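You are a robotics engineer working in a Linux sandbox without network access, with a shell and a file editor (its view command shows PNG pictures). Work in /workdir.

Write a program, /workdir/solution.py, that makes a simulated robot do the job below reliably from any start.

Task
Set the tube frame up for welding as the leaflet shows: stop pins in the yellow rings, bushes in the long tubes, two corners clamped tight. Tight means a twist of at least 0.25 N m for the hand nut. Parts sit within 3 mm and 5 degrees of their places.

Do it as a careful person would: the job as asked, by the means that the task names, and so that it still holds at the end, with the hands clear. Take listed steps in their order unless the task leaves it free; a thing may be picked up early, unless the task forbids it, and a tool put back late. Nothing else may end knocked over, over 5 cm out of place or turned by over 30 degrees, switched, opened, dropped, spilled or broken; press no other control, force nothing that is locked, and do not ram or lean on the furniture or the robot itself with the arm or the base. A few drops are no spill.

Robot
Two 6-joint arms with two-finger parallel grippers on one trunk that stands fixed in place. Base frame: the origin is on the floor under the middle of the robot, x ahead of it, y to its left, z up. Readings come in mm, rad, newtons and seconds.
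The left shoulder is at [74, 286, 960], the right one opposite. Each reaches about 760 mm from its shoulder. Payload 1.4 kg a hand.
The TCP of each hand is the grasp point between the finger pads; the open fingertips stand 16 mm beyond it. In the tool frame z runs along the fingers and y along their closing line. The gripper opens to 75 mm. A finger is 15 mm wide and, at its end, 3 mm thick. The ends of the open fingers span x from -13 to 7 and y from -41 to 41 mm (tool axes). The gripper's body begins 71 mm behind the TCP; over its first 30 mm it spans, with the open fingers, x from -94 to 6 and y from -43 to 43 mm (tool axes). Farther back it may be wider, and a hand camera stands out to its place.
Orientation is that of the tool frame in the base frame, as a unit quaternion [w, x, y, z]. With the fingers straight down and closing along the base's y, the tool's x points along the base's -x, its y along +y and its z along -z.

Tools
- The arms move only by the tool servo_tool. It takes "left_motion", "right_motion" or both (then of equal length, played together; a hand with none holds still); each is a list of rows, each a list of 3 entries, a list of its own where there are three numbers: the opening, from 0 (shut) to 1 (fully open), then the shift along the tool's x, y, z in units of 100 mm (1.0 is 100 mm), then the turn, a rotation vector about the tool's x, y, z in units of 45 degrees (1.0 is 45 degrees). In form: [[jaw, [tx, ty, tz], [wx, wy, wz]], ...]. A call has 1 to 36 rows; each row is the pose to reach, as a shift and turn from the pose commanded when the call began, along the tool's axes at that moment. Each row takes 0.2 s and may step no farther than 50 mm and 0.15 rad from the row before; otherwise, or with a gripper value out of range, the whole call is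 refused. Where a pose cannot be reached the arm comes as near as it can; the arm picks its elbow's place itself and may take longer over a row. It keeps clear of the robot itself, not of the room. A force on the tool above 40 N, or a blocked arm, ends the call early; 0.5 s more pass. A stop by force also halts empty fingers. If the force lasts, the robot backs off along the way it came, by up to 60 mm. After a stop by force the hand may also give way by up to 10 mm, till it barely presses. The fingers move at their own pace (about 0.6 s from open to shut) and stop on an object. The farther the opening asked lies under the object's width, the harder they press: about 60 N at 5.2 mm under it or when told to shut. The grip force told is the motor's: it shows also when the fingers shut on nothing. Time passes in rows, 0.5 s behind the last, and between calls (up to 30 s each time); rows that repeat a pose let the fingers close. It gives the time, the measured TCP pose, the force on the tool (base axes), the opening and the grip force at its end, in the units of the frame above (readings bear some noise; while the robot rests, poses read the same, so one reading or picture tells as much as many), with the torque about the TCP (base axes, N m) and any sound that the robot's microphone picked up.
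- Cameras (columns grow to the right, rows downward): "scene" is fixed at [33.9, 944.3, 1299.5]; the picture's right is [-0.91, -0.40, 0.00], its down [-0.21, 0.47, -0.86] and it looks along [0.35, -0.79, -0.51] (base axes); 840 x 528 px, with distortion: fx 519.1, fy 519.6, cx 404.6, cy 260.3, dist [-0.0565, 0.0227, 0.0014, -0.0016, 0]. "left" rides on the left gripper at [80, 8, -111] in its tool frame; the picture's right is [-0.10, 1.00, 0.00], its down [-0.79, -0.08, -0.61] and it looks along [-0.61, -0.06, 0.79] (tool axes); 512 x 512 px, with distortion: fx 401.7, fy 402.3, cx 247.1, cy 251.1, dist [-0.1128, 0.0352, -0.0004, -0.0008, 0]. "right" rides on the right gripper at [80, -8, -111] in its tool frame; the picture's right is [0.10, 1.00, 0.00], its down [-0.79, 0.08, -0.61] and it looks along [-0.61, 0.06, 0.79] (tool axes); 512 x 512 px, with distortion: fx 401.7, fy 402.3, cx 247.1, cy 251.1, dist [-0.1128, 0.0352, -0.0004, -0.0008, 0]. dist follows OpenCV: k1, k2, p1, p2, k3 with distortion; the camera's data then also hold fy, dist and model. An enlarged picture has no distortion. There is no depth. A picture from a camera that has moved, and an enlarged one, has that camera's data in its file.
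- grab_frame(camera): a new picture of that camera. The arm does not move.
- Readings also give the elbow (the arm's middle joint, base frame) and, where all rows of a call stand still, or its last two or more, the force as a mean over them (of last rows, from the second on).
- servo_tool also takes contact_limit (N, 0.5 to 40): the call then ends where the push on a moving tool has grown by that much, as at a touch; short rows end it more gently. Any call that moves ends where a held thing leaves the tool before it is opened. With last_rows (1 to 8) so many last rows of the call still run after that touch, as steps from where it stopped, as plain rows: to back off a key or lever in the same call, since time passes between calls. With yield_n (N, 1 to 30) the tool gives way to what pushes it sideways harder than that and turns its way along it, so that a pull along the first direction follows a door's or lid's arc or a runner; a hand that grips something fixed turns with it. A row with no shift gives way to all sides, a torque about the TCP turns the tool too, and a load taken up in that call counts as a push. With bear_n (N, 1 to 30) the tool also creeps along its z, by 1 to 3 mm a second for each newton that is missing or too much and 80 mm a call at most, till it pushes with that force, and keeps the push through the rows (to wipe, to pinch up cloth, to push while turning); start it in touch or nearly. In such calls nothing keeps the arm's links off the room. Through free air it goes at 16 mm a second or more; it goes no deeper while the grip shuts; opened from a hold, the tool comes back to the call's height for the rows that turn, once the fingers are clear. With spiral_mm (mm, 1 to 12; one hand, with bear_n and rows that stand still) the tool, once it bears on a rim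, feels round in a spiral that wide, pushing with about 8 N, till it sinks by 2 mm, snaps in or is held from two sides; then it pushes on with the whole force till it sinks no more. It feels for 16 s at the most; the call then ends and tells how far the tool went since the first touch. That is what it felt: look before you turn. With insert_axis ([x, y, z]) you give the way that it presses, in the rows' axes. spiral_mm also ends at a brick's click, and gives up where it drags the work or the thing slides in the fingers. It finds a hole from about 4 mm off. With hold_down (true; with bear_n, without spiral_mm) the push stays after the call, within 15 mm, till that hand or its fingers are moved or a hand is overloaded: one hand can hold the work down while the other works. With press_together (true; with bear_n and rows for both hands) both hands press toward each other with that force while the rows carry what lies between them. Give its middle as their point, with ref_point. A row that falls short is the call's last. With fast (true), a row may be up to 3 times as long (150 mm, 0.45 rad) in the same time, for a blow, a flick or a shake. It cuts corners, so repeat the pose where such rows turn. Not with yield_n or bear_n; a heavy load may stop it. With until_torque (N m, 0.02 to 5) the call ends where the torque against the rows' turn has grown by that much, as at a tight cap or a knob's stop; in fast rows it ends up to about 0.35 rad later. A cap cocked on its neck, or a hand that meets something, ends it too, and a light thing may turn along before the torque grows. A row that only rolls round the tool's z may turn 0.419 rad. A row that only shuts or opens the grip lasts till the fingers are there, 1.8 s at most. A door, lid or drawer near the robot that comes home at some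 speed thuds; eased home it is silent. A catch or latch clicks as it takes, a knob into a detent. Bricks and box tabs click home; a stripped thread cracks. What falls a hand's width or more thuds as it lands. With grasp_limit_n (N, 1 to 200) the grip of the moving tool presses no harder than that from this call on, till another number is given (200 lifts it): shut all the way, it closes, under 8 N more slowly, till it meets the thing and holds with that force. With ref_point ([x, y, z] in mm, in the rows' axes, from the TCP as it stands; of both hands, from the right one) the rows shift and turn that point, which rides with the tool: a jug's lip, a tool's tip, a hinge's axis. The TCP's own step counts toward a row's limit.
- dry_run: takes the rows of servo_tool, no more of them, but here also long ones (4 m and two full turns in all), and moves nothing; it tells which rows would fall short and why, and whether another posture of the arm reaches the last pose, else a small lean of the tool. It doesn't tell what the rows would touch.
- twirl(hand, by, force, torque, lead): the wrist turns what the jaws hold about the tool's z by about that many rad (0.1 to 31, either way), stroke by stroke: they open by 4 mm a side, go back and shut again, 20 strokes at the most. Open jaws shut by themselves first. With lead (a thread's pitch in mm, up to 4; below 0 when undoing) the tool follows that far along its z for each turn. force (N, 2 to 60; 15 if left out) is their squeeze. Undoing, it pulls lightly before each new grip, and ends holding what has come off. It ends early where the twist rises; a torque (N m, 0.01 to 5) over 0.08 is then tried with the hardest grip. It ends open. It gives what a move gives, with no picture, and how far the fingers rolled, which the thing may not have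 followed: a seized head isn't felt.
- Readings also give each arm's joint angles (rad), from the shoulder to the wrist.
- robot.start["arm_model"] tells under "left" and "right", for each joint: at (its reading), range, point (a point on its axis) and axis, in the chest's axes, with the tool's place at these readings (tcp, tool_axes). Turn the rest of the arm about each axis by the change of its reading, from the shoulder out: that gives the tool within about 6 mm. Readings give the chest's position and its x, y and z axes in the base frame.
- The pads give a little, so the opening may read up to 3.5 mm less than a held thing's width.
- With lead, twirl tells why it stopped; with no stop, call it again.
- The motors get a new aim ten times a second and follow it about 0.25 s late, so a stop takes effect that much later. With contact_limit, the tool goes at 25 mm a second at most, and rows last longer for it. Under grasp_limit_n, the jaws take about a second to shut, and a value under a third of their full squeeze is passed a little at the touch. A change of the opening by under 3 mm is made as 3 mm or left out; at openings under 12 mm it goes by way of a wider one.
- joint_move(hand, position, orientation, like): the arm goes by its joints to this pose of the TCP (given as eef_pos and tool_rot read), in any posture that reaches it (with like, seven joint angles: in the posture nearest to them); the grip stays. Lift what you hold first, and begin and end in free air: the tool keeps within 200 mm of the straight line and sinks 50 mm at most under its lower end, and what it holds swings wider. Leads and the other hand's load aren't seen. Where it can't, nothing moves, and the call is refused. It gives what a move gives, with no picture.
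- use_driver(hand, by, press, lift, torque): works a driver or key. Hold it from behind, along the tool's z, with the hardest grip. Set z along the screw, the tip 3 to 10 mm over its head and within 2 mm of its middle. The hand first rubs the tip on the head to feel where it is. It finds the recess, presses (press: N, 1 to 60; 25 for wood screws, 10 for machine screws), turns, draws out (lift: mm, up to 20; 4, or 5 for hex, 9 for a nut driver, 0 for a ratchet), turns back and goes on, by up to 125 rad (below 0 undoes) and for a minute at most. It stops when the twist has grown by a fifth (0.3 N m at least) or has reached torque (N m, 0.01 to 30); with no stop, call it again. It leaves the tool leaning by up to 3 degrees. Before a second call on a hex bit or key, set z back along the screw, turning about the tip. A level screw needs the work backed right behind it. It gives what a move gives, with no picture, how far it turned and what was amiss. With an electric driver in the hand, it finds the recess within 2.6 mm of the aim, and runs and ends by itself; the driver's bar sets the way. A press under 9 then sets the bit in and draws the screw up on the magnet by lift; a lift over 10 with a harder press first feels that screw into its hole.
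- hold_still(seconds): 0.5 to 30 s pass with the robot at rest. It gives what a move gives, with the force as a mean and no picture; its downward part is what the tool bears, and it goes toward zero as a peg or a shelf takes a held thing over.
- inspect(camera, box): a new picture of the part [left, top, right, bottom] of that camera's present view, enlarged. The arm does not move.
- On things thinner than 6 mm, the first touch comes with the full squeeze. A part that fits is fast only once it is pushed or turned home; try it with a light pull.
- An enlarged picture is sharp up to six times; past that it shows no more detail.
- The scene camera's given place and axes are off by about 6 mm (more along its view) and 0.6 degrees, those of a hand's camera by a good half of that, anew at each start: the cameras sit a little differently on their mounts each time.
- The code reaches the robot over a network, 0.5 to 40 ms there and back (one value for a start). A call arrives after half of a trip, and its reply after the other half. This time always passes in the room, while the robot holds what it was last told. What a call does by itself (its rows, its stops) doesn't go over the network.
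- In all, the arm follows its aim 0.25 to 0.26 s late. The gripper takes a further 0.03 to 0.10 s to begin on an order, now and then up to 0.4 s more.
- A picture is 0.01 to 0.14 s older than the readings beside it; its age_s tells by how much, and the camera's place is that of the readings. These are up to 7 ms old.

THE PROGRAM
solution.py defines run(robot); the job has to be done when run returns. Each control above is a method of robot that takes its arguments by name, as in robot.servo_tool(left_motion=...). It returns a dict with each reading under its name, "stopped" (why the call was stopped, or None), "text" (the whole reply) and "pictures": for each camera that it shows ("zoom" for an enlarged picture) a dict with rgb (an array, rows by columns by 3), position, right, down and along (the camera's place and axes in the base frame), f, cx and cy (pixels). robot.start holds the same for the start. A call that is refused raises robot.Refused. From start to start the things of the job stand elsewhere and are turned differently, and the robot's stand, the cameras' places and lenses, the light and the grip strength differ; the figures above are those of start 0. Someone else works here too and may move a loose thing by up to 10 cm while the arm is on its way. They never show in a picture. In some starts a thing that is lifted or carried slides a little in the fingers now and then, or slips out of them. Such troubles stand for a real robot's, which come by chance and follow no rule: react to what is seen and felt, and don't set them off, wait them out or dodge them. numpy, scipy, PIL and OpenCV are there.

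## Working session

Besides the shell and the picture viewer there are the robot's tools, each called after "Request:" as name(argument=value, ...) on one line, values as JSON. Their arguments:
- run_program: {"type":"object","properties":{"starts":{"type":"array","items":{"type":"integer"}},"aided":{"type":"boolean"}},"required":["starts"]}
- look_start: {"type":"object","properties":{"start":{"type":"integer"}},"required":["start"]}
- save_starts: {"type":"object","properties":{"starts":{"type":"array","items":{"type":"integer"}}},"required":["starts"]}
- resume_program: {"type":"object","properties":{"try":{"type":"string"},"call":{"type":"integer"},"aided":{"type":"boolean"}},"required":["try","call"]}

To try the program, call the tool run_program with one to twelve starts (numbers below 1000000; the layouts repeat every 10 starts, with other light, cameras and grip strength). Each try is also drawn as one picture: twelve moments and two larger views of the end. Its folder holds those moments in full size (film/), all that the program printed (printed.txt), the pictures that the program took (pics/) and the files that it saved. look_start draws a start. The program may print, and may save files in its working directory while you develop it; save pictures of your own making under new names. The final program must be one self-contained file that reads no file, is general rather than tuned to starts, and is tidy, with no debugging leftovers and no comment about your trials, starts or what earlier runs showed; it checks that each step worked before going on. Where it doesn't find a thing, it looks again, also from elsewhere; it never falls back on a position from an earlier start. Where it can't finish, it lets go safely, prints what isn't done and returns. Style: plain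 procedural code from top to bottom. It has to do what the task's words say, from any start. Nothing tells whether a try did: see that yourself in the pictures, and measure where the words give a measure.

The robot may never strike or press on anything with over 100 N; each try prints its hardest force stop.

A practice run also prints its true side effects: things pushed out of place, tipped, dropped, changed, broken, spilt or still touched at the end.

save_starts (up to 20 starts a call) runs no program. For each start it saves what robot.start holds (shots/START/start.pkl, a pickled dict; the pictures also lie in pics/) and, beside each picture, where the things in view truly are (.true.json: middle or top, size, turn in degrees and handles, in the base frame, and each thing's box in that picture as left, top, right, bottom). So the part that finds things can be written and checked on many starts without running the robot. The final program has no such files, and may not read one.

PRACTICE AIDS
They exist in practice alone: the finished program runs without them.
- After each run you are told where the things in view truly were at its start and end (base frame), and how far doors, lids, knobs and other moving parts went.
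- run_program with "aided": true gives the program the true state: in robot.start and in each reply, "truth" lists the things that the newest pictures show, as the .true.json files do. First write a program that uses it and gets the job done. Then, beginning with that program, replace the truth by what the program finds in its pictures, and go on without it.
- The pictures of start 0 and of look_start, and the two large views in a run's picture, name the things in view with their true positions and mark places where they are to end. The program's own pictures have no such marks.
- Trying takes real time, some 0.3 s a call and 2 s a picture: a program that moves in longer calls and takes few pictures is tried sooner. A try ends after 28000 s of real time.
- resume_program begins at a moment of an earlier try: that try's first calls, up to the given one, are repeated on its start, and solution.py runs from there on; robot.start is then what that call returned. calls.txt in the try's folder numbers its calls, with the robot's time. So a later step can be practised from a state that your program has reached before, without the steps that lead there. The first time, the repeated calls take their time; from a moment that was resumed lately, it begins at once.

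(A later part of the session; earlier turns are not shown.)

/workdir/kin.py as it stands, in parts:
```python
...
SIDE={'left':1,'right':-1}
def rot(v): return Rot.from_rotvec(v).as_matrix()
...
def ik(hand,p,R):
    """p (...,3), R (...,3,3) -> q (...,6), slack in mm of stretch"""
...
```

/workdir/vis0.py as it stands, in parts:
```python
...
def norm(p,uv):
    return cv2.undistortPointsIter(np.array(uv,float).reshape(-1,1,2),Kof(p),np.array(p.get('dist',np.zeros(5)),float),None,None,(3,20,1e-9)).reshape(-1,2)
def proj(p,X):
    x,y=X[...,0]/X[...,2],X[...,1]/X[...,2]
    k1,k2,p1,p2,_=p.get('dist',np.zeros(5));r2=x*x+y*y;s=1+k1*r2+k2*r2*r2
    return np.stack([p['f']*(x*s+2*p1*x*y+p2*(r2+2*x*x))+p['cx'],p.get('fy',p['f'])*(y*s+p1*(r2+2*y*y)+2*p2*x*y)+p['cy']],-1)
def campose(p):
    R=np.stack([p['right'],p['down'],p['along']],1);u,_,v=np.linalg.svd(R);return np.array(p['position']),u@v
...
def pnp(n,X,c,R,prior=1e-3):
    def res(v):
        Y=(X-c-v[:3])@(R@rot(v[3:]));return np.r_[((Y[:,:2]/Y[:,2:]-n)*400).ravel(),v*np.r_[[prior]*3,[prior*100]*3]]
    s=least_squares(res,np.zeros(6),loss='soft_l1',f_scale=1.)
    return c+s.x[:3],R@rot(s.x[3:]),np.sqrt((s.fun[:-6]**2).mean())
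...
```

```bash
cd /workdir; cat > fit3.py <<'E'
import pickle,sys
from vis0 import *
def unquat(q): return Rot.from_quat([q[1],q[2],q[3],q[0]]).as_matrix()
def ra(ax,a):
    v=np.zeros((len(a),3));v[:,ax]=a;return Rot.from_rotvec(v).as_matrix()
def fkv(q,dl=np.zeros(6)):
    R=ra(2,q[:,0]);p=R@[20+dl[0],0,0];pts=[p];R=R@ra(1,q[:,1]);p=p+R@[0,0,264+dl[1]];pts.append(p);R=R@ra(1,q[:,2]-np.pi/2)
    p=p+R@[245+dl[2],dl[5],60];pts.append(p);R=R@ra(1,q[:,3]-np.pi/2);p=p+R@[0,0,-74-dl[3]];pts.append(p);a5=-R[...,0];R=R@ra(0,np.pi/2-q[:,4])@ra(2,-q[:,5])@np.diag([-1,1,-1])
    return p+R@[44,0,166.3],R,pts,a5
def gt(q):
    p,R,P,a5=fkv(q);n=np.stack([-np.sin(q[:,0]),np.cos(q[:,0]),0*q[:,0]],1)
    ms=[(1,.5*(P[0]+P[1]),1.),(2,P[1],.5),(2,.5*(P[1]+P[2]),.7),(3,P[2],.4),(4,P[3],.4),(5,P[3]+R[...,2]*70,.7)];t=np.zeros((len(q),6))
    for j,ax in((1,n),(2,n),(3,n),(4,a5)):
        for k,c,m in ms:
            if k>=j:t[:,j]+=(np.cross(c-P[j-1],[0,0,-9.81e-3*m])*ax).sum(1)
    return t
MO={'left':([80,8,-111.],[-0.4962,-0.5473,1.6018]),'right':([80,-8,-111.],[-0.5333,-0.4835,1.4155])}
names=dict(off=6,comp=6,play=6,gplay=6,cam=3,camr=3,base=3,baser=3,dl=6)
sig=dict(off=[.001,.03,.03,.05,.05,.07],comp=[1e-6,.002,.003,.01,.01,1e-6],play=[.003]*6,gplay=[1e-6]*3+[.005]*2+[1e-6],cam=[2.5]*3,camr=[.006]*3,base=[100,100,30],baser=[.03]*3,dl=[1e-3]*6)
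if len(sys.argv)>1: exec(sys.argv[1])
S=np.concatenate([sig[k] for k in names]);ix=dict(zip(names,np.split(np.arange(len(S)),np.cumsum(list(names.values()))[:-1])))
V=[];RES=[]
for s in range(10):
    C,D=pickle.load(open(f'runs/006_start{s}/fit.pkl','rb'))
    for h in SIDE:
        E=[d for d in D if d['h']==h and d['tag']=='cal']
        q=np.array([ik(h,np.array(d['r'][h+'_eef_pos']),unquat(d['r'][h+'_tool_rot']))[0] for d in E]);qc=np.array([ik(h,*d['cmd'])[0] for d in E]);t=gt(q)
        c=np.array([d['c'] for d in E]);Rc=np.array([d['R'] for d in E]);B=np.array([60,300*SIDE[h],960.])
        def res(u,lst=False):
            v={k:(u*S)[i] for k,i in ix.items()}
            p,R,_,_=fkv(q+v['off']+v['comp']*(t-[0,10,4.7,0,0,0])+v['play']*np.tanh((qc-q)/.003)+v['gplay']*np.tanh(t/.1),v['dl'])
            cm=p+R@(MO[h][0]+v['cam']);Rm=R@rot(MO[h][1])@rot(v['camr']);Rp=rot(v['baser'])
            e=Rot.from_matrix(Rp@Rc@Rm.transpose(0,2,1)).as_rotvec()
            o=np.c_[C-B+v['base']+c@Rp.T-cm+np.cross(e,p-cm),e*200]
            return o if lst else np.r_[o.ravel()/.3,u]
        u=least_squares(res,np.zeros(len(S)),loss='soft_l1',f_scale=2).x;v={k:(u*S)[i] for k,i in ix.items()};r=res(u,True);V.append(u*S);RES.append(r)
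        if len(sys.argv)<3:print(s,h[0],'off',np.degrees(v['off'][1:]),'cam',v['cam'],'plate',C+v['base'],np.degrees(v['baser']),'rms',r.std(0))
V=np.array(V)
for k,i in ix.items():
    f=1 if k in('cam','base','dl') else 57.3
    print(k,V[:,i].mean(0)*f,V[:,i].std(0)*f)
print('rms',np.vstack(RES).std(0))
E
python fit3.py; python fit3.py "sig['dl']=[3]*6" q;  python fit3.py "sig['baser']=[1e-5,1e-5,.03]" q
```

```text
0 l off [ 0.79  0.26  0.47 -1.38 -2.2 ] cam [1.29 0.73 1.94] plate [474.09 103.79 766.92] [0.09 1.29 0.31] rms [0.19 0.24 0.1  0.17 0.19 0.19]
0 r off [ 1.35 -0.53 -3.29  0.67  3.62] cam [-0.57  0.48 -1.63] plate [492.35 101.72 765.89] [0.01 1.09 0.17] rms [0.31 0.35 0.07 0.16 0.13 0.28]
1 l off [ 0.49  0.45  2.05 -0.43  3.94] cam [ 0.17  0.33 -1.08] plate [ 372.15 -196.91  772.17] [-0.07  0.73  0.54] rms [0.27 0.22 0.15 0.16 0.17 0.16]
1 r off [ 0.9   0.88 -1.18 -1.45 -1.75] cam [ 1.97  1.34 -1.22] plate [ 375.94 -197.54  765.84] [-0.01  1.26  0.48] rms [0.17 0.38 0.14 0.27 0.15 0.2 ]
2 l off [ 0.98  0.4   2.54 -1.39 -0.16] cam [ 1.04 -1.53  1.86] plate [518.27  54.43 765.17] [0.41 0.77 0.26] rms [0.23 0.28 0.22 0.23 0.23 0.23]
2 r off [ 0.67 -0.95  4.03  0.29  1.16] cam [-0.59 -2.1   1.62] plate [514.95  50.4  775.41] [-0.15  0.77  0.17] rms [0.26 0.31 0.09 0.21 0.23 0.22]
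3 l off [0.71 0.03 0.33 0.92 5.89] cam [ 3.12 -1.76  0.11] plate [475.58 100.17 769.47] [-0.14  0.71 -0.34] rms [0.3  0.43 0.21 0.16 0.23 0.29]
3 r off [ 1.27 -0.64  3.28  0.35 -2.3 ] cam [ 7.03 -1.7  -3.51] plate [465.97  99.72 769.65] [-0.22  0.81  0.1 ] rms [0.54 0.53 0.87 0.39 0.32 0.31]
4 l off [ 1.34  0.36  2.03  0.81 -3.75] cam [3.33 0.73 0.84] plate [515.43  44.64 762.9 ] [ 0.06  1.55 -0.14] rms [0.21 0.26 0.15 0.25 0.19 0.17]
4 r off [ 0.52  0.13  2.11 -0.67  2.59] cam [ 0.4   0.64 -1.42] plate [518.2   53.81 771.04] [0.09 0.79 0.08] rms [0.17 0.13 0.15 0.15 0.24 0.16]
5 l off [ 0.93 -0.47 -3.21  2.72 -4.72] cam [-0.26 -2.79  0.34] plate [438.21  88.97 768.03] [-0.13  1.17 -1.05] rms [0.24 0.25 0.24 0.24 0.19 0.16]
5 r off [ 0.15  0.28 -1.6   0.32 -1.67] cam [ 3.4  -2.91 -5.75] plate [436.37  97.59 771.52] [-0.02  0.47 -0.23] rms [ 0.16 13.52  0.14  0.2   0.21  0.18]
6 l off [ 0.68 -0.02  2.01  0.2  -3.04] cam [1.23 0.76 2.17] plate [469.69  96.82 771.67] [-0.17  0.75 -0.04] rms [0.29 0.36 0.12 0.14 0.12 0.26]
6 r off [ 0.91  0.   -2.13 -2.24 -2.2 ] cam [ 1.44 -1.88  5.48] plate [482.49 107.14 767.41] [0.17 0.8  0.61] rms [0.24 0.26 0.17 0.24 0.14 0.18]
7 l off [-0.04  0.91 -0.41  0.05 -3.66] cam [ 0.35 -0.39  0.45] plate [ 376.02 -202.98  773.99] [-0.21  0.84  0.02] rms [0.28 0.23 0.15 0.18 0.23 0.19]
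7 r off [ 0.76  0.53  4.38 -1.4  -3.81] cam [3.27 1.21 0.04] plate [ 355.21 -200.04  771.54] [-0.4   1.15  0.29] rms [0.15 0.33 0.19 0.18 0.23 0.18]
8 l off [ 0.75 -0.38  4.32  1.35 -1.1 ] cam [-5.07 -5.81  3.56] plate [460.13  94.05 775.5 ] [-0.14  0.7  -0.81] rms [0.22 0.2  0.25 0.21 0.11 0.07]
8 r off [ 1.42 -0.65  4.05 -1.13 -1.55] cam [ 1.76 -0.93 -1.21] plate [460.03 102.58 770.22] [0.03 1.55 0.13] rms [0.35 0.12 0.17 0.25 0.21 0.29]
9 l off [ 0.98 -0.3   3.53  0.92 -2.6 ] cam [0.45 1.05 6.3 ] plate [513.02  44.52 769.51] [-0.05  0.84 -0.47] rms [0.27 0.47 0.13 0.25 0.15 0.21]
9 r off [ 0.76 -0.08  3.83 -1.19 -0.44] cam [-1.48 -1.01  3.96] plate [508.71  53.88 767.52] [-0.42  1.47  0.47] rms [0.38 0.26 0.17 0.24 0.17 0.29]
off [-0.    0.82  0.01  1.36 -0.13 -0.89] [0.   0.36 0.5  2.5  1.19 2.83]
comp [-0.    0.05 -0.02  0.44  0.11 -0.  ] [0.   0.02 0.05 0.18 0.15 0.  ]
play [-0.18 -0.05 -0.02 -0.02 -0.05 -0.02] [0.03 0.02 0.06 0.06 0.03 0.03]
gplay [ 0.    0.    0.    0.1   0.16 -0.  ] [0.   0.   0.   0.26 0.05 0.  ]
cam [ 1.11 -0.78  0.64] [2.35 1.77 2.82]
camr [-0.19 -0.04 -0.  ] [0.2  0.14 0.11]
base [-19.63   7.53  -0.43] [19.11 15.71  3.32]
baser [-0.06  0.98  0.03] [0.19 0.31 0.42]
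dl [-0. -0. -0.  0.  0.  0.] [0. 0. 0. 0. 0. 0.]
rms [0.28 3.16 0.25 0.22 0.2  0.22]
off [-0.    0.81  0.07  1.27 -0.14 -0.9 ] [0.   0.41 0.51 2.37 1.19 2.82]
comp [ 0.    0.05 -0.01  0.43  0.11 -0.  ] [0.   0.03 0.06 0.23 0.15 0.  ]
play [-0.18 -0.05 -0.02 -0.02 -0.05 -0.02] [0.03 0.02 0.06 0.05 0.03 0.03]
gplay [0.   0.   0.   0.13 0.15 0.  ] [0.   0.   0.   0.28 0.05 0.  ]
cam [ 1.1  -0.76  0.28] [2.35 1.76 2.82]
camr [-0.19 -0.04 -0.01] [0.2  0.14 0.11]
base [-19.56   7.66  -0.53] [19.03 16.13  4.03]
baser [-0.08  0.98  0.04] [0.19 0.31 0.42]
dl [ 0.14 -0.2  -0.56  0.26  0.    0.08] [1.24 1.23 0.86 0.76 0.   1.68]
rms [0.24 3.09 0.24 0.21 0.19 0.21]
off [-0.    0.08  0.    1.25 -0.15 -0.93] [0.   0.36 0.56 2.49 1.07 2.8 ]
comp [-0.    0.07  0.09  0.38  0.07  0.  ] [0.   0.03 0.14 0.24 0.21 0.  ]
play [-0.17 -0.06 -0.03 -0.02 -0.05 -0.02] [0.03 0.03 0.07 0.06 0.06 0.05]
gplay [ 0.   -0.   -0.    0.18  0.06 -0.  ] [0.   0.   0.   0.31 0.1  0.  ]
cam [ 1.15 -0.78  0.61] [2.34 1.74 2.76]
camr [-0.2  -0.02  0.01] [0.2  0.13 0.11]
base [-15.93   7.85   5.79] [18.99 15.21  3.09]
baser [-0.    0.    0.05] [0.   0.   0.44]
dl [-0. -0. -0.  0.  0.  0.] [0. 0. 0. 0. 0. 0.]
rms [0.27 3.14 0.52 0.39 0.23 0.36]
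```

```bash
cd /workdir; cat > geo1.py <<'E'
import json
from vis0 import *
from PIL import Image
def load(n):
    p=json.load(open(f'runs/002_start2/pics/{n}_zoom.json'));p={k:(np.array(v) if isinstance(v,list) else v) for k,v in p.items()};p['rgb']=np.array(Image.open(f'runs/002_start2/pics/{n}_zoom.png').convert('RGB'));return p
p=load('007');c,R=campose(p)
uv=np.array([[409,369],[347,338],[289,311],[235,286],[185,261],[137,238],[92,217],[732,269],[667,245],[548,204],[493,184],[442,166],[394,149],[498,341],[659,292]],float)
X=np.array([[-100,y,0] for y in range(-150,151,50)]+[[100,y,0] for y in(-150,-100,0,50,100,150)]+[[-50,-150,0],[50,-150,0]],float)
c,R,e=pnp(norm(p,uv),X,c-[517,52,770],R,1e-6);print(c,e)
def onz(p,uv,z):
    n=norm(p,uv);w=np.c_[n,np.ones(len(n))]@R.T;return c+w*(z-c[2])/w[:,2:]
print('corners',onz(p,[[396,403],[809,271],[23,215]],0))
def height(p,uv,xy):
    n=norm(p,[uv]);w=R@np.r_[n[0],1];t=(np.array(xy)-c[:2])@w[:2]/(w[:2]@w[:2]);return c+t*w
print('thick',height(p,[395,449],onz(p,[[396,403]],0)[0,:2]))
q=load('013');b=onz(q,[[1232.5-840,339]],0)[0];print('stud',b,height(q,[1229.5-840,100],b[:2]),height(q,[1231-840,195],b[:2]),'w',42/q['f']*((b-c)@R[:,2]))
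b=onz(p,[[218,218]],0)[0];print('stud2',b,height(p,[213,112],b[:2]))
l=load('006')
src=np.array([[1164-840,1188-1052],[1372-840,1245-1052],[1304-840,1418-1052],[1100-840,1353-1052]],np.float32)
dst=np.array([[50,50],[350,50],[350,250],[50,250]],np.float32)*2.5
a=cv2.warpPerspective(l['rgb'],cv2.getPerspectiveTransform(src,dst),(1000,750),flags=cv2.INTER_CUBIC)
S=np.array([[0,0],[400,400]]);out=[a]
# top view of the whole table from the scene camera at table height
import pickle
s=pickle.load(open('shots/2/start.pkl','rb'))['pictures']['scene']
gx,gy=np.meshgrid(np.arange(450,-550,-4/3),np.arange(-800,700,1.5),indexing='ij')
m=proj(s,(np.stack([gx,-gy-100,0*gx-30],-1)-c)@R).astype(np.float32);out.append(cv2.remap(s['rgb'],m,None,cv2.INTER_LINEAR))
Image.fromarray(np.hstack(out)).save('pics/m1.png')
E
python geo1.py
```

```text
[-606.72 -893.94  360.41] 0.0703681297359461
corners [[-127.34 -178.82    0.  ]
 [ 126.8  -178.83    0.  ]
 [-126.32  179.08    0.  ]]
thick [-128.46 -178.07  -21.57]
stud [  49.39 -101.13    0.  ] [  49.51 -101.23   60.03] [  49.52 -101.23   36.41] w 10.12889256570869
stud2 [-49.9  101.78   0.  ] [-48.73 101.12  60.11]
```

View /workdir/pics/m1.png

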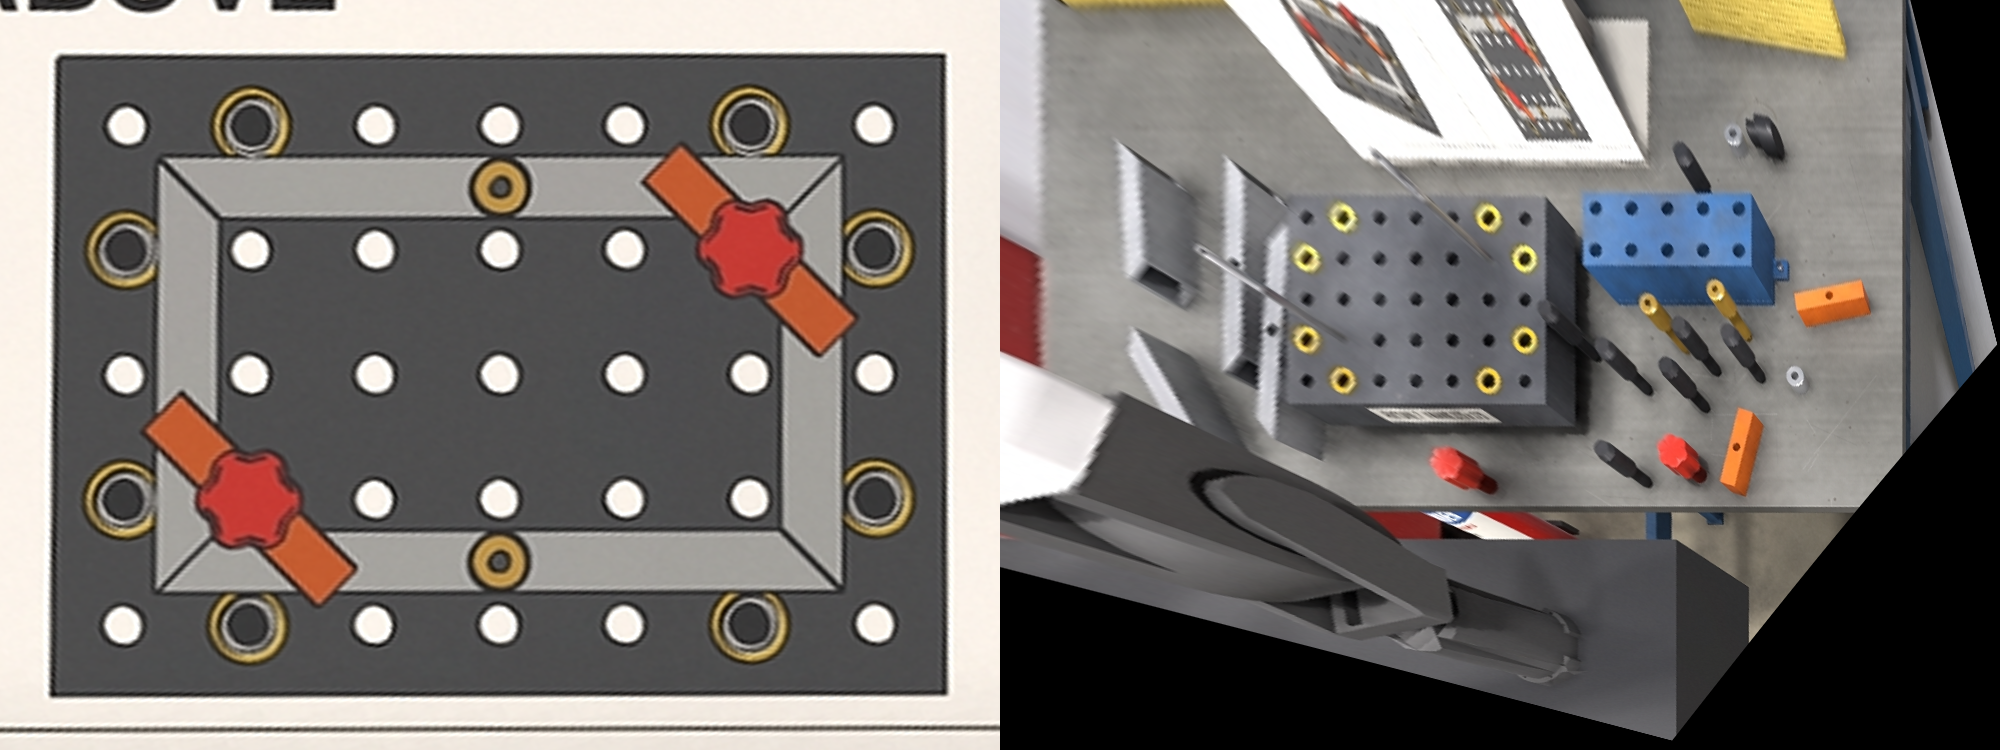

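```bash
cd /workdir; ls -la; cat kin.py; cat vis0.py; cat exp_head.py
```

```text
total 84
drwxr-xr-x  6 agent agent  4096 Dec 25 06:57 .
drwxr-xr-x 22 root  root   4096 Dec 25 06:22 ..
-rw-r--r--  1 agent agent  2054 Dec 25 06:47 exp_head.py
-rw-r--r--  1 agent agent  2293 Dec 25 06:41 fit1.py
-rw-r--r--  1 agent agent  1301 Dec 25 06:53 fit2.py
-rw-r--r--  1 agent agent  2859 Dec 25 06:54 fit3.py
-rw-r--r--  1 agent agent  1967 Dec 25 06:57 geo1.py
-rw-r--r--  1 agent agent  3116 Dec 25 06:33 kin.py
-rw-r--r--  1 agent agent   516 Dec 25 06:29 mont.py
drwxr-xr-x  2 agent agent  4096 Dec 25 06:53 pics
-rw-r--r--  1 agent agent   989 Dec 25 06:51 proc6.py
drwxr-xr-x 19 agent agent  4096 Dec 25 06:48 runs
drwxr-xr-x 22 agent agent  4096 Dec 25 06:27 shots
-rw-r--r--  1 agent agent 10706 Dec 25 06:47 solution.py
drwxr-xr-x  3 agent agent  4096 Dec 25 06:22 start0
-rw-r--r--  1 agent agent  1734 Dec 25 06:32 t1.py
-rw-r--r--  1 agent agent   735 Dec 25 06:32 t2.py
-rw-r--r--  1 agent agent  5363 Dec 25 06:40 vis0.py
import numpy as np
from scipy.spatial.transform import Rotation as Rot
LO=np.array([-2.58,-1.535,0.26,-1.535,0.035,-2.059]);HI=np.array([2.58,2.059,3.054,1.535,3.106,2.059])
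SIDE={'left':1,'right':-1}
def rot(v): return Rot.from_rotvec(v).as_matrix()
def canon(hand,q7):
    q=np.array(q7,float)[[0,1,3,4,5,6]]
    if hand=='left':
        q[0]=-q[0];q[4]=np.pi-q[4];q[5]=-q[5]
    return q
def fk(hand,q,frames=False):
    R=rot([0,0,q[0]]);p=np.array([60,300*SIDE[hand],960.]);pts=[p];ax=[R[:,2]]
    p=p+R@[20,0,0];pts.append(p);ax.append(R[:,1]);R=R@rot([0,q[1],0])
    p=p+R@[0,0,264];pts.append(p);ax.append(R[:,1]);R=R@rot([0,q[2]-np.pi/2,0])
    p=p+R@[245,0,60];pts.append(p);ax.append(R[:,1]);R=R@rot([0,q[3]-np.pi/2,0])
    p=p+R@[0,0,-74];pts.append(p);ax.append(-R[:,0]);R=R@rot([np.pi/2-q[4],0,0])
    pts.append(p);ax.append(-R[:,2]);R=R@rot([0,0,-q[5]])@np.diag([-1,1,-1])
    p=p+R@[44,0,166.3]
    return (p,R,np.array(pts),np.array(ax)) if frames else (p,R)
def ik(hand,p,R):
    """p (...,3), R (...,3,3) -> q (...,6), slack in mm of stretch"""
    x,z=R[...,0],R[...,2]
    w=p-44*x-166.3*z-[60,300*SIDE[hand],960]
    q1=np.arctan2(w[...,1],w[...,0]);c,s=np.cos(q1),np.sin(q1)
    zr,zn,zz=z[...,0]*c+z[...,1]*s,-z[...,0]*s+z[...,1]*c,z[...,2]
    pitch=np.arctan2(zr,-zz)
    q5=np.pi/2-np.arcsin(np.clip(zn,-1,1))
    a=np.stack([np.cos(pitch)*c,np.cos(pitch)*s,np.sin(pitch)],-1)
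    q6=np.arctan2((R[...,1]*a).sum(-1),-(x*a).sum(-1))
    r=np.hypot(w[...,0],w[...,1])-20-74*np.sin(pitch);h=w[...,2]+74*np.cos(pitch)
    d=np.hypot(r,h);L=np.hypot(245,60)
    b=np.arccos(np.clip((d*d-264**2-L*L)/(2*264*L),-1,1))
    q2=np.arctan2(r,h)-np.arctan2(L*np.sin(b),264+L*np.cos(b))
    q3=b+np.arctan2(60,245)
    q4=np.pi-pitch-q2-q3
    return np.stack([q1,q2,q3,q4,q5,q6],-1),264+L-d
if __name__=='__main__':
    import pickle
    np.set_printoptions(precision=3,suppress=True,linewidth=200)
    S=pickle.load(open('shots/0/start.pkl','rb'))
    for h in SIDE:
        q=canon(h,S[h+'_joint angles']);p,R=fk(h,q);print(q,p,S[h+'_eef_pos'],ik(h,p,R))
        q=np.array([.3,.5,1,.7,1.2,.9]);print(ik(h,*fk(h,q)))
    # straight-down reach
    for z in [750,790,820,850,880,920,960]:
        out=[]
        for yaw in [0,45,90,115]:
            best=0
            for r in range(250,700,2):
                R=rot([0,0,np.radians(yaw)])@np.diag([-1,1,-1])
                q,sl=ik('right',np.array([60+r,-300,z]),R)
                if sl>2 and (q>LO).all() and (q<HI).all(): best=r
            out.append(best)
        print(z,out)
    for tilt in [10,20,30,40,50]:
      for z in [760,800,850,900]:
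        out=[]
        for yaw in [0,20,40,60,80,100,120,140,160,180]:
          for sg in [1,-1]:
            best=0
            R=rot([0,0,np.radians(yaw)])@rot([0,-sg*np.radians(tilt),0])@np.diag([-1,1,-1])
            rs=np.arange(200,800,2.)
            q,sl=ik('right',np.stack([60+rs,-300+0*rs,z+0*rs],1),R)
            ok=(sl>2)&(q>LO).all(1)&(q<HI).all(1)
            out.append(int(rs[ok].max()) if ok.any() else 0)
        print('tilt',tilt,'z',z,'camlow',out[::2],'camhigh',out[1::2])
import numpy as np, cv2
from kin import *
from scipy.optimize import least_squares
np.set_printoptions(precision=2,suppress=True,linewidth=200)
def Kof(p): return np.array([[p['f'],0,p['cx']],[0,p.get('fy',p['f']),p['cy']],[0,0,1]])
def norm(p,uv):
    return cv2.undistortPointsIter(np.array(uv,float).reshape(-1,1,2),Kof(p),np.array(p.get('dist',np.zeros(5)),float),None,None,(3,20,1e-9)).reshape(-1,2)
def proj(p,X):
    x,y=X[...,0]/X[...,2],X[...,1]/X[...,2]
    k1,k2,p1,p2,_=p.get('dist',np.zeros(5));r2=x*x+y*y;s=1+k1*r2+k2*r2*r2
    return np.stack([p['f']*(x*s+2*p1*x*y+p2*(r2+2*x*x))+p['cx'],p.get('fy',p['f'])*(y*s+p1*(r2+2*y*y)+2*p2*x*y)+p['cy']],-1)
def campose(p):
    R=np.stack([p['right'],p['down'],p['along']],1);u,_,v=np.linalg.svd(R);return np.array(p['position']),u@v
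GRID=np.array([(x,y,0) for x in range(-100,101,50) for y in range(-150,151,50)],float)
RING=np.array([(abs(x),abs(y)) in((50,150),(100,100)) for x,y,_ in GRID])
def blobs(rgb):
    f=cv2.GaussianBlur(rgb.astype(np.float32),(0,0),1.0);g=f.mean(2)
    bg=cv2.morphologyEx(g,cv2.MORPH_CLOSE,cv2.getStructuringElement(cv2.MORPH_ELLIPSE,(61,61)))
    yel=(np.minimum(f[...,0],f[...,1])-f[...,2])>0.35*f.max(2)+10
    m=((g<0.6*bg)&~yel).astype(np.uint8)
    out=[]
    for c in cv2.findContours(m,cv2.RETR_EXTERNAL,cv2.CHAIN_APPROX_NONE)[0]:
        a=cv2.contourArea(c)
        if not 50<a<4000 or c.min()<1 or c.max()>510:continue
        (x,y),(w,h),t=cv2.fitEllipse(c)
        if abs(a/(np.pi*w*h/4)-1)>.08 or min(w,h)<.25*max(w,h):continue
        pts=cv2.ellipse2Poly((int(x),int(y)),(int(w*.7),int(h*.7)),int(t),0,360,20).clip(0,511)
        out.append((x,y,max(w,h),yel[pts[:,1],pts[:,0]].mean()>.5))
    return np.array(out).reshape(-1,4)
def pnp(n,X,c,R,prior=1e-3):
    def res(v):
        Y=(X-c-v[:3])@(R@rot(v[3:]));return np.r_[((Y[:,:2]/Y[:,2:]-n)*400).ravel(),v*np.r_[[prior]*3,[prior*100]*3]]
    s=least_squares(res,np.zeros(6),loss='soft_l1',f_scale=1.)
    return c+s.x[:3],R@rot(s.x[3:]),np.sqrt((s.fun[:-6]**2).mean())
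def lock(p,c,R,rng=np.random.default_rng(0)):
    """c,R prior in plate frame"""
    B=blobs(p['rgb']);n=norm(p,B[:,:2]);d=np.c_[n,np.ones(len(n))]
    best=[]
    for t in range(400):
        R1=rot(rng.normal(0,.045,3))@R;c1=c+[0,0,rng.normal(0,10)]
        w=d@R1.T;P=c1-w*(c1[2]/w[:,2:])
        i=rng.integers(len(B))
        for j in np.argsort(np.linalg.norm(GRID-P[i],axis=1))[:4]:
            D=np.linalg.norm((P+GRID[j]-P[i])[:,None]-GRID,axis=2)+50*(B[:,3:]!=RING)
            best.append((np.maximum(0,1-(D.min(1)/12)**2)@(1+2*B[:,3]),c1+GRID[j]-P[i],R1))
    best.sort(key=lambda b:-b[0]);res=[]
    for _,c1,R1 in best[:4]:
        for tol in(12,8,5,3):
            w=d@R1.T;P=c1-w*(c1[2]/w[:,2:]);D=np.linalg.norm(P[:,None]-GRID,axis=2)+50*(B[:,3:]!=RING)
            ok=D.min(1)<tol
            if ok.sum()<5:break
            c1,R1,e=pnp(n[ok],GRID[D.argmin(1)[ok]],c1,R1)
        else: res.append((ok@(1+2*B[:,3])-np.linalg.norm(c1-c)/100,c1,R1,e,ok.sum()))
    return max(res,key=lambda r:r[0])[1:] if res else None
def sample(img,uv):
    uv=uv.astype(np.float32);sh=uv.shape[:-1]
    return cv2.remap(img,uv.reshape(-1,sh[-1],2),None,cv2.INTER_CUBIC,borderMode=cv2.BORDER_REPLICATE).reshape(sh+img.shape[2:])
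def refine(p,c,R):
    f=cv2.GaussianBlur(p['rgb'].astype(np.float32),(0,0),.7);g=f.mean(2);ye=np.minimum(f[...,0],f[...,1])-f[...,2]
    a=np.linspace(0,2*np.pi,32,endpoint=False);U=np.stack([np.cos(a),np.sin(a),0*a],1)
    for it in range(2):
        N=[];X=[];rad=[]
        for G,ring in zip(GRID,RING):
            rs=np.arange(-3,3.01,.2)+(17 if ring else 8.2)
            Y=(G+U[:,None]*rs[:,None]-c)@R
            if Y[...,2].min()<30 or abs(Y[...,:2]/Y[...,2:]).max()>.9:continue
            uv=proj(p,Y)
            if uv.min()<1 or uv.max()>510:continue
            s=-sample(ye,uv) if ring else sample(g,uv)
            dd=np.gradient(s,axis=1);k=dd[:,1:-1].argmax(1)+1;i=np.arange(32)
            l,m,r=dd[i,k-1],dd[i,k],dd[i,k+1];o=np.clip(.5*(l-r)/(l-2*m+r-1e-9),-.5,.5)
            rr=rs[k]+o*.2;A=np.c_[U[:,:2],np.ones(32)];w=np.ones(32)
            for _ in range(5):
                s_=np.linalg.lstsq(A*w[:,None],rr*w,rcond=None)[0];e=rr-A@s_;w=1/np.sqrt(1+(e/.25)**2)
            if (abs(e)<.5).mean()<.9:continue
            Y=(G+[s_[0],s_[1],0]-c)@R;N.append(Y[:2]/Y[2]);X.append(G);rad.append((ring,s_[2]))
        if len(N)<5:return None
        c,R,e=pnp(np.array(N),np.array(X),c,R)
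    rad=np.array(rad)
    return c,R,e,len(N),np.median(rad[rad[:,0]==0,1]),(np.median(rad[rad[:,0]==1,1]) if rad[:,0].any() else 0)
if __name__=='__main__':
    import pickle,sys
    for run in sys.argv[1:]:
        D=pickle.load(open(run+'/data.pkl','rb'));C=np.array([482,100,775.]) if run[-1]=='0' else np.array([382,-185,775.])
        out=[]
        for d in D:
            c0,R0=campose(d['pic']);r=lock(d['pic'],c0-C,R0)
            r2=r and refine(d['pic'],r[0],r[1])
            if not r2:print('fail');continue
            c,R=r2[:2]
            if run==sys.argv[1]:print(d['h'],d['tag'],'%.2f %d | %.2f %d %.2f %.2f'%(r[2:]+r2[2:]),'dc',c+C-c0,'dR',np.degrees(Rot.from_matrix(R@R0.T).as_rotvec()),canon(d['h'],d['r'][d['h']+'_joint angles']))
            d['pic'].pop('rgb');d['c']=c;d['R']=R;d['e']=r2[2];d['n']=r2[3];out.append(d)
        pickle.dump(out,open(run+'/fit.pkl','wb'))
import time, pickle
def quat(R):
    x,y,z,w=Rot.from_matrix(R).as_quat(); return [w,x,y,z]
def unquat(q): return Rot.from_quat([q[1],q[2],q[3],q[0]]).as_matrix()
def down(yaw,tilt=0,side=0): return rot([0,0,np.radians(yaw)])@rot([np.radians(side),0,0])@rot([0,-np.radians(tilt),0])@np.diag([-1.,1,-1])
cmd={};data=[];last={};G={}
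def goq(h,q,jaw=1,hold=0,nmin=1,**kw):
    p0,R0=cmd[h];q0=ik(h,p0,R0)[0]
    for n in range(nmin,37):
        P=[(p0,R0)]+[fk(h,q0+(q-q0)*k/n) for k in range(1,n+1)]
        if all(np.linalg.norm(a[0]-b[0])<48 and Rot.from_matrix(a[1].T@b[1]).magnitude()<.145 for a,b in zip(P,P[1:])):break
    P+=[P[-1]]*hold
    rows=[[jaw,(R0.T@(p-p0)/100).tolist(),(Rot.from_matrix(R0.T@R).as_rotvec()/(np.pi/4)).tolist()] for p,R in P[1:]]
    r=G['robot'].servo_tool(**{h+'_motion':rows},**kw);cmd[h]=P[-1];last[h]=r
    if r['stopped']:print(r['text'])
    return r
def jm(h,p,R):
    last[h]=G['robot'].joint_move(hand=h,position=list(map(float,p)),orientation=quat(R));cmd[h]=(np.array(p,float),R)
def snap(h,tag):
    r=G['robot'].grab_frame(camera=h)
    data.append(dict(h=h,tag=tag,cmd=cmd[h],pic=r['pictures'][h],r=last[h]))
def qread(h): return ik(h,np.array(last[h][h+'_eef_pos']),unquat(last[h][h+'_tool_rot']))[0]
np.set_printoptions(precision=2,suppress=True,linewidth=200)
def play(h,qs,jaw=1,**kw):
    p0,R0=cmd[h];P=[fk(h,q) for q in qs]
    rows=[[jaw,(R0.T@(p-p0)/100).tolist(),(Rot.from_matrix(R0.T@R).as_rotvec()/(np.pi/4)).tolist()] for p,R in P]
    r=G['robot'].servo_tool(**{h+'_motion':rows},**kw);cmd[h]=P[-1];last[h]=r
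    if r['stopped']:print(r['text'])
    return r
def ease(h,q,jaw=1,nmin=4):
    q0=ik(h,*cmd[h])[0]
    for n in range(nmin,36):
        s=np.linspace(0,1,n+1);s=s*s*(3-2*s);qs=[q0+(q-q0)*k for k in s];P=[fk(h,a) for a in qs]
        if all(np.linalg.norm(a[0]-b[0])<49 and Rot.from_matrix(a[1].T@b[1]).magnitude()<.148 for a,b in zip(P,P[1:])) and abs(np.diff(qs,axis=0)).max()<.17:break
    else:
        ease(h,(q+q0)/2,jaw);return ease(h,q,jaw)
    return play(h,qs[1:]+[q],jaw)
```

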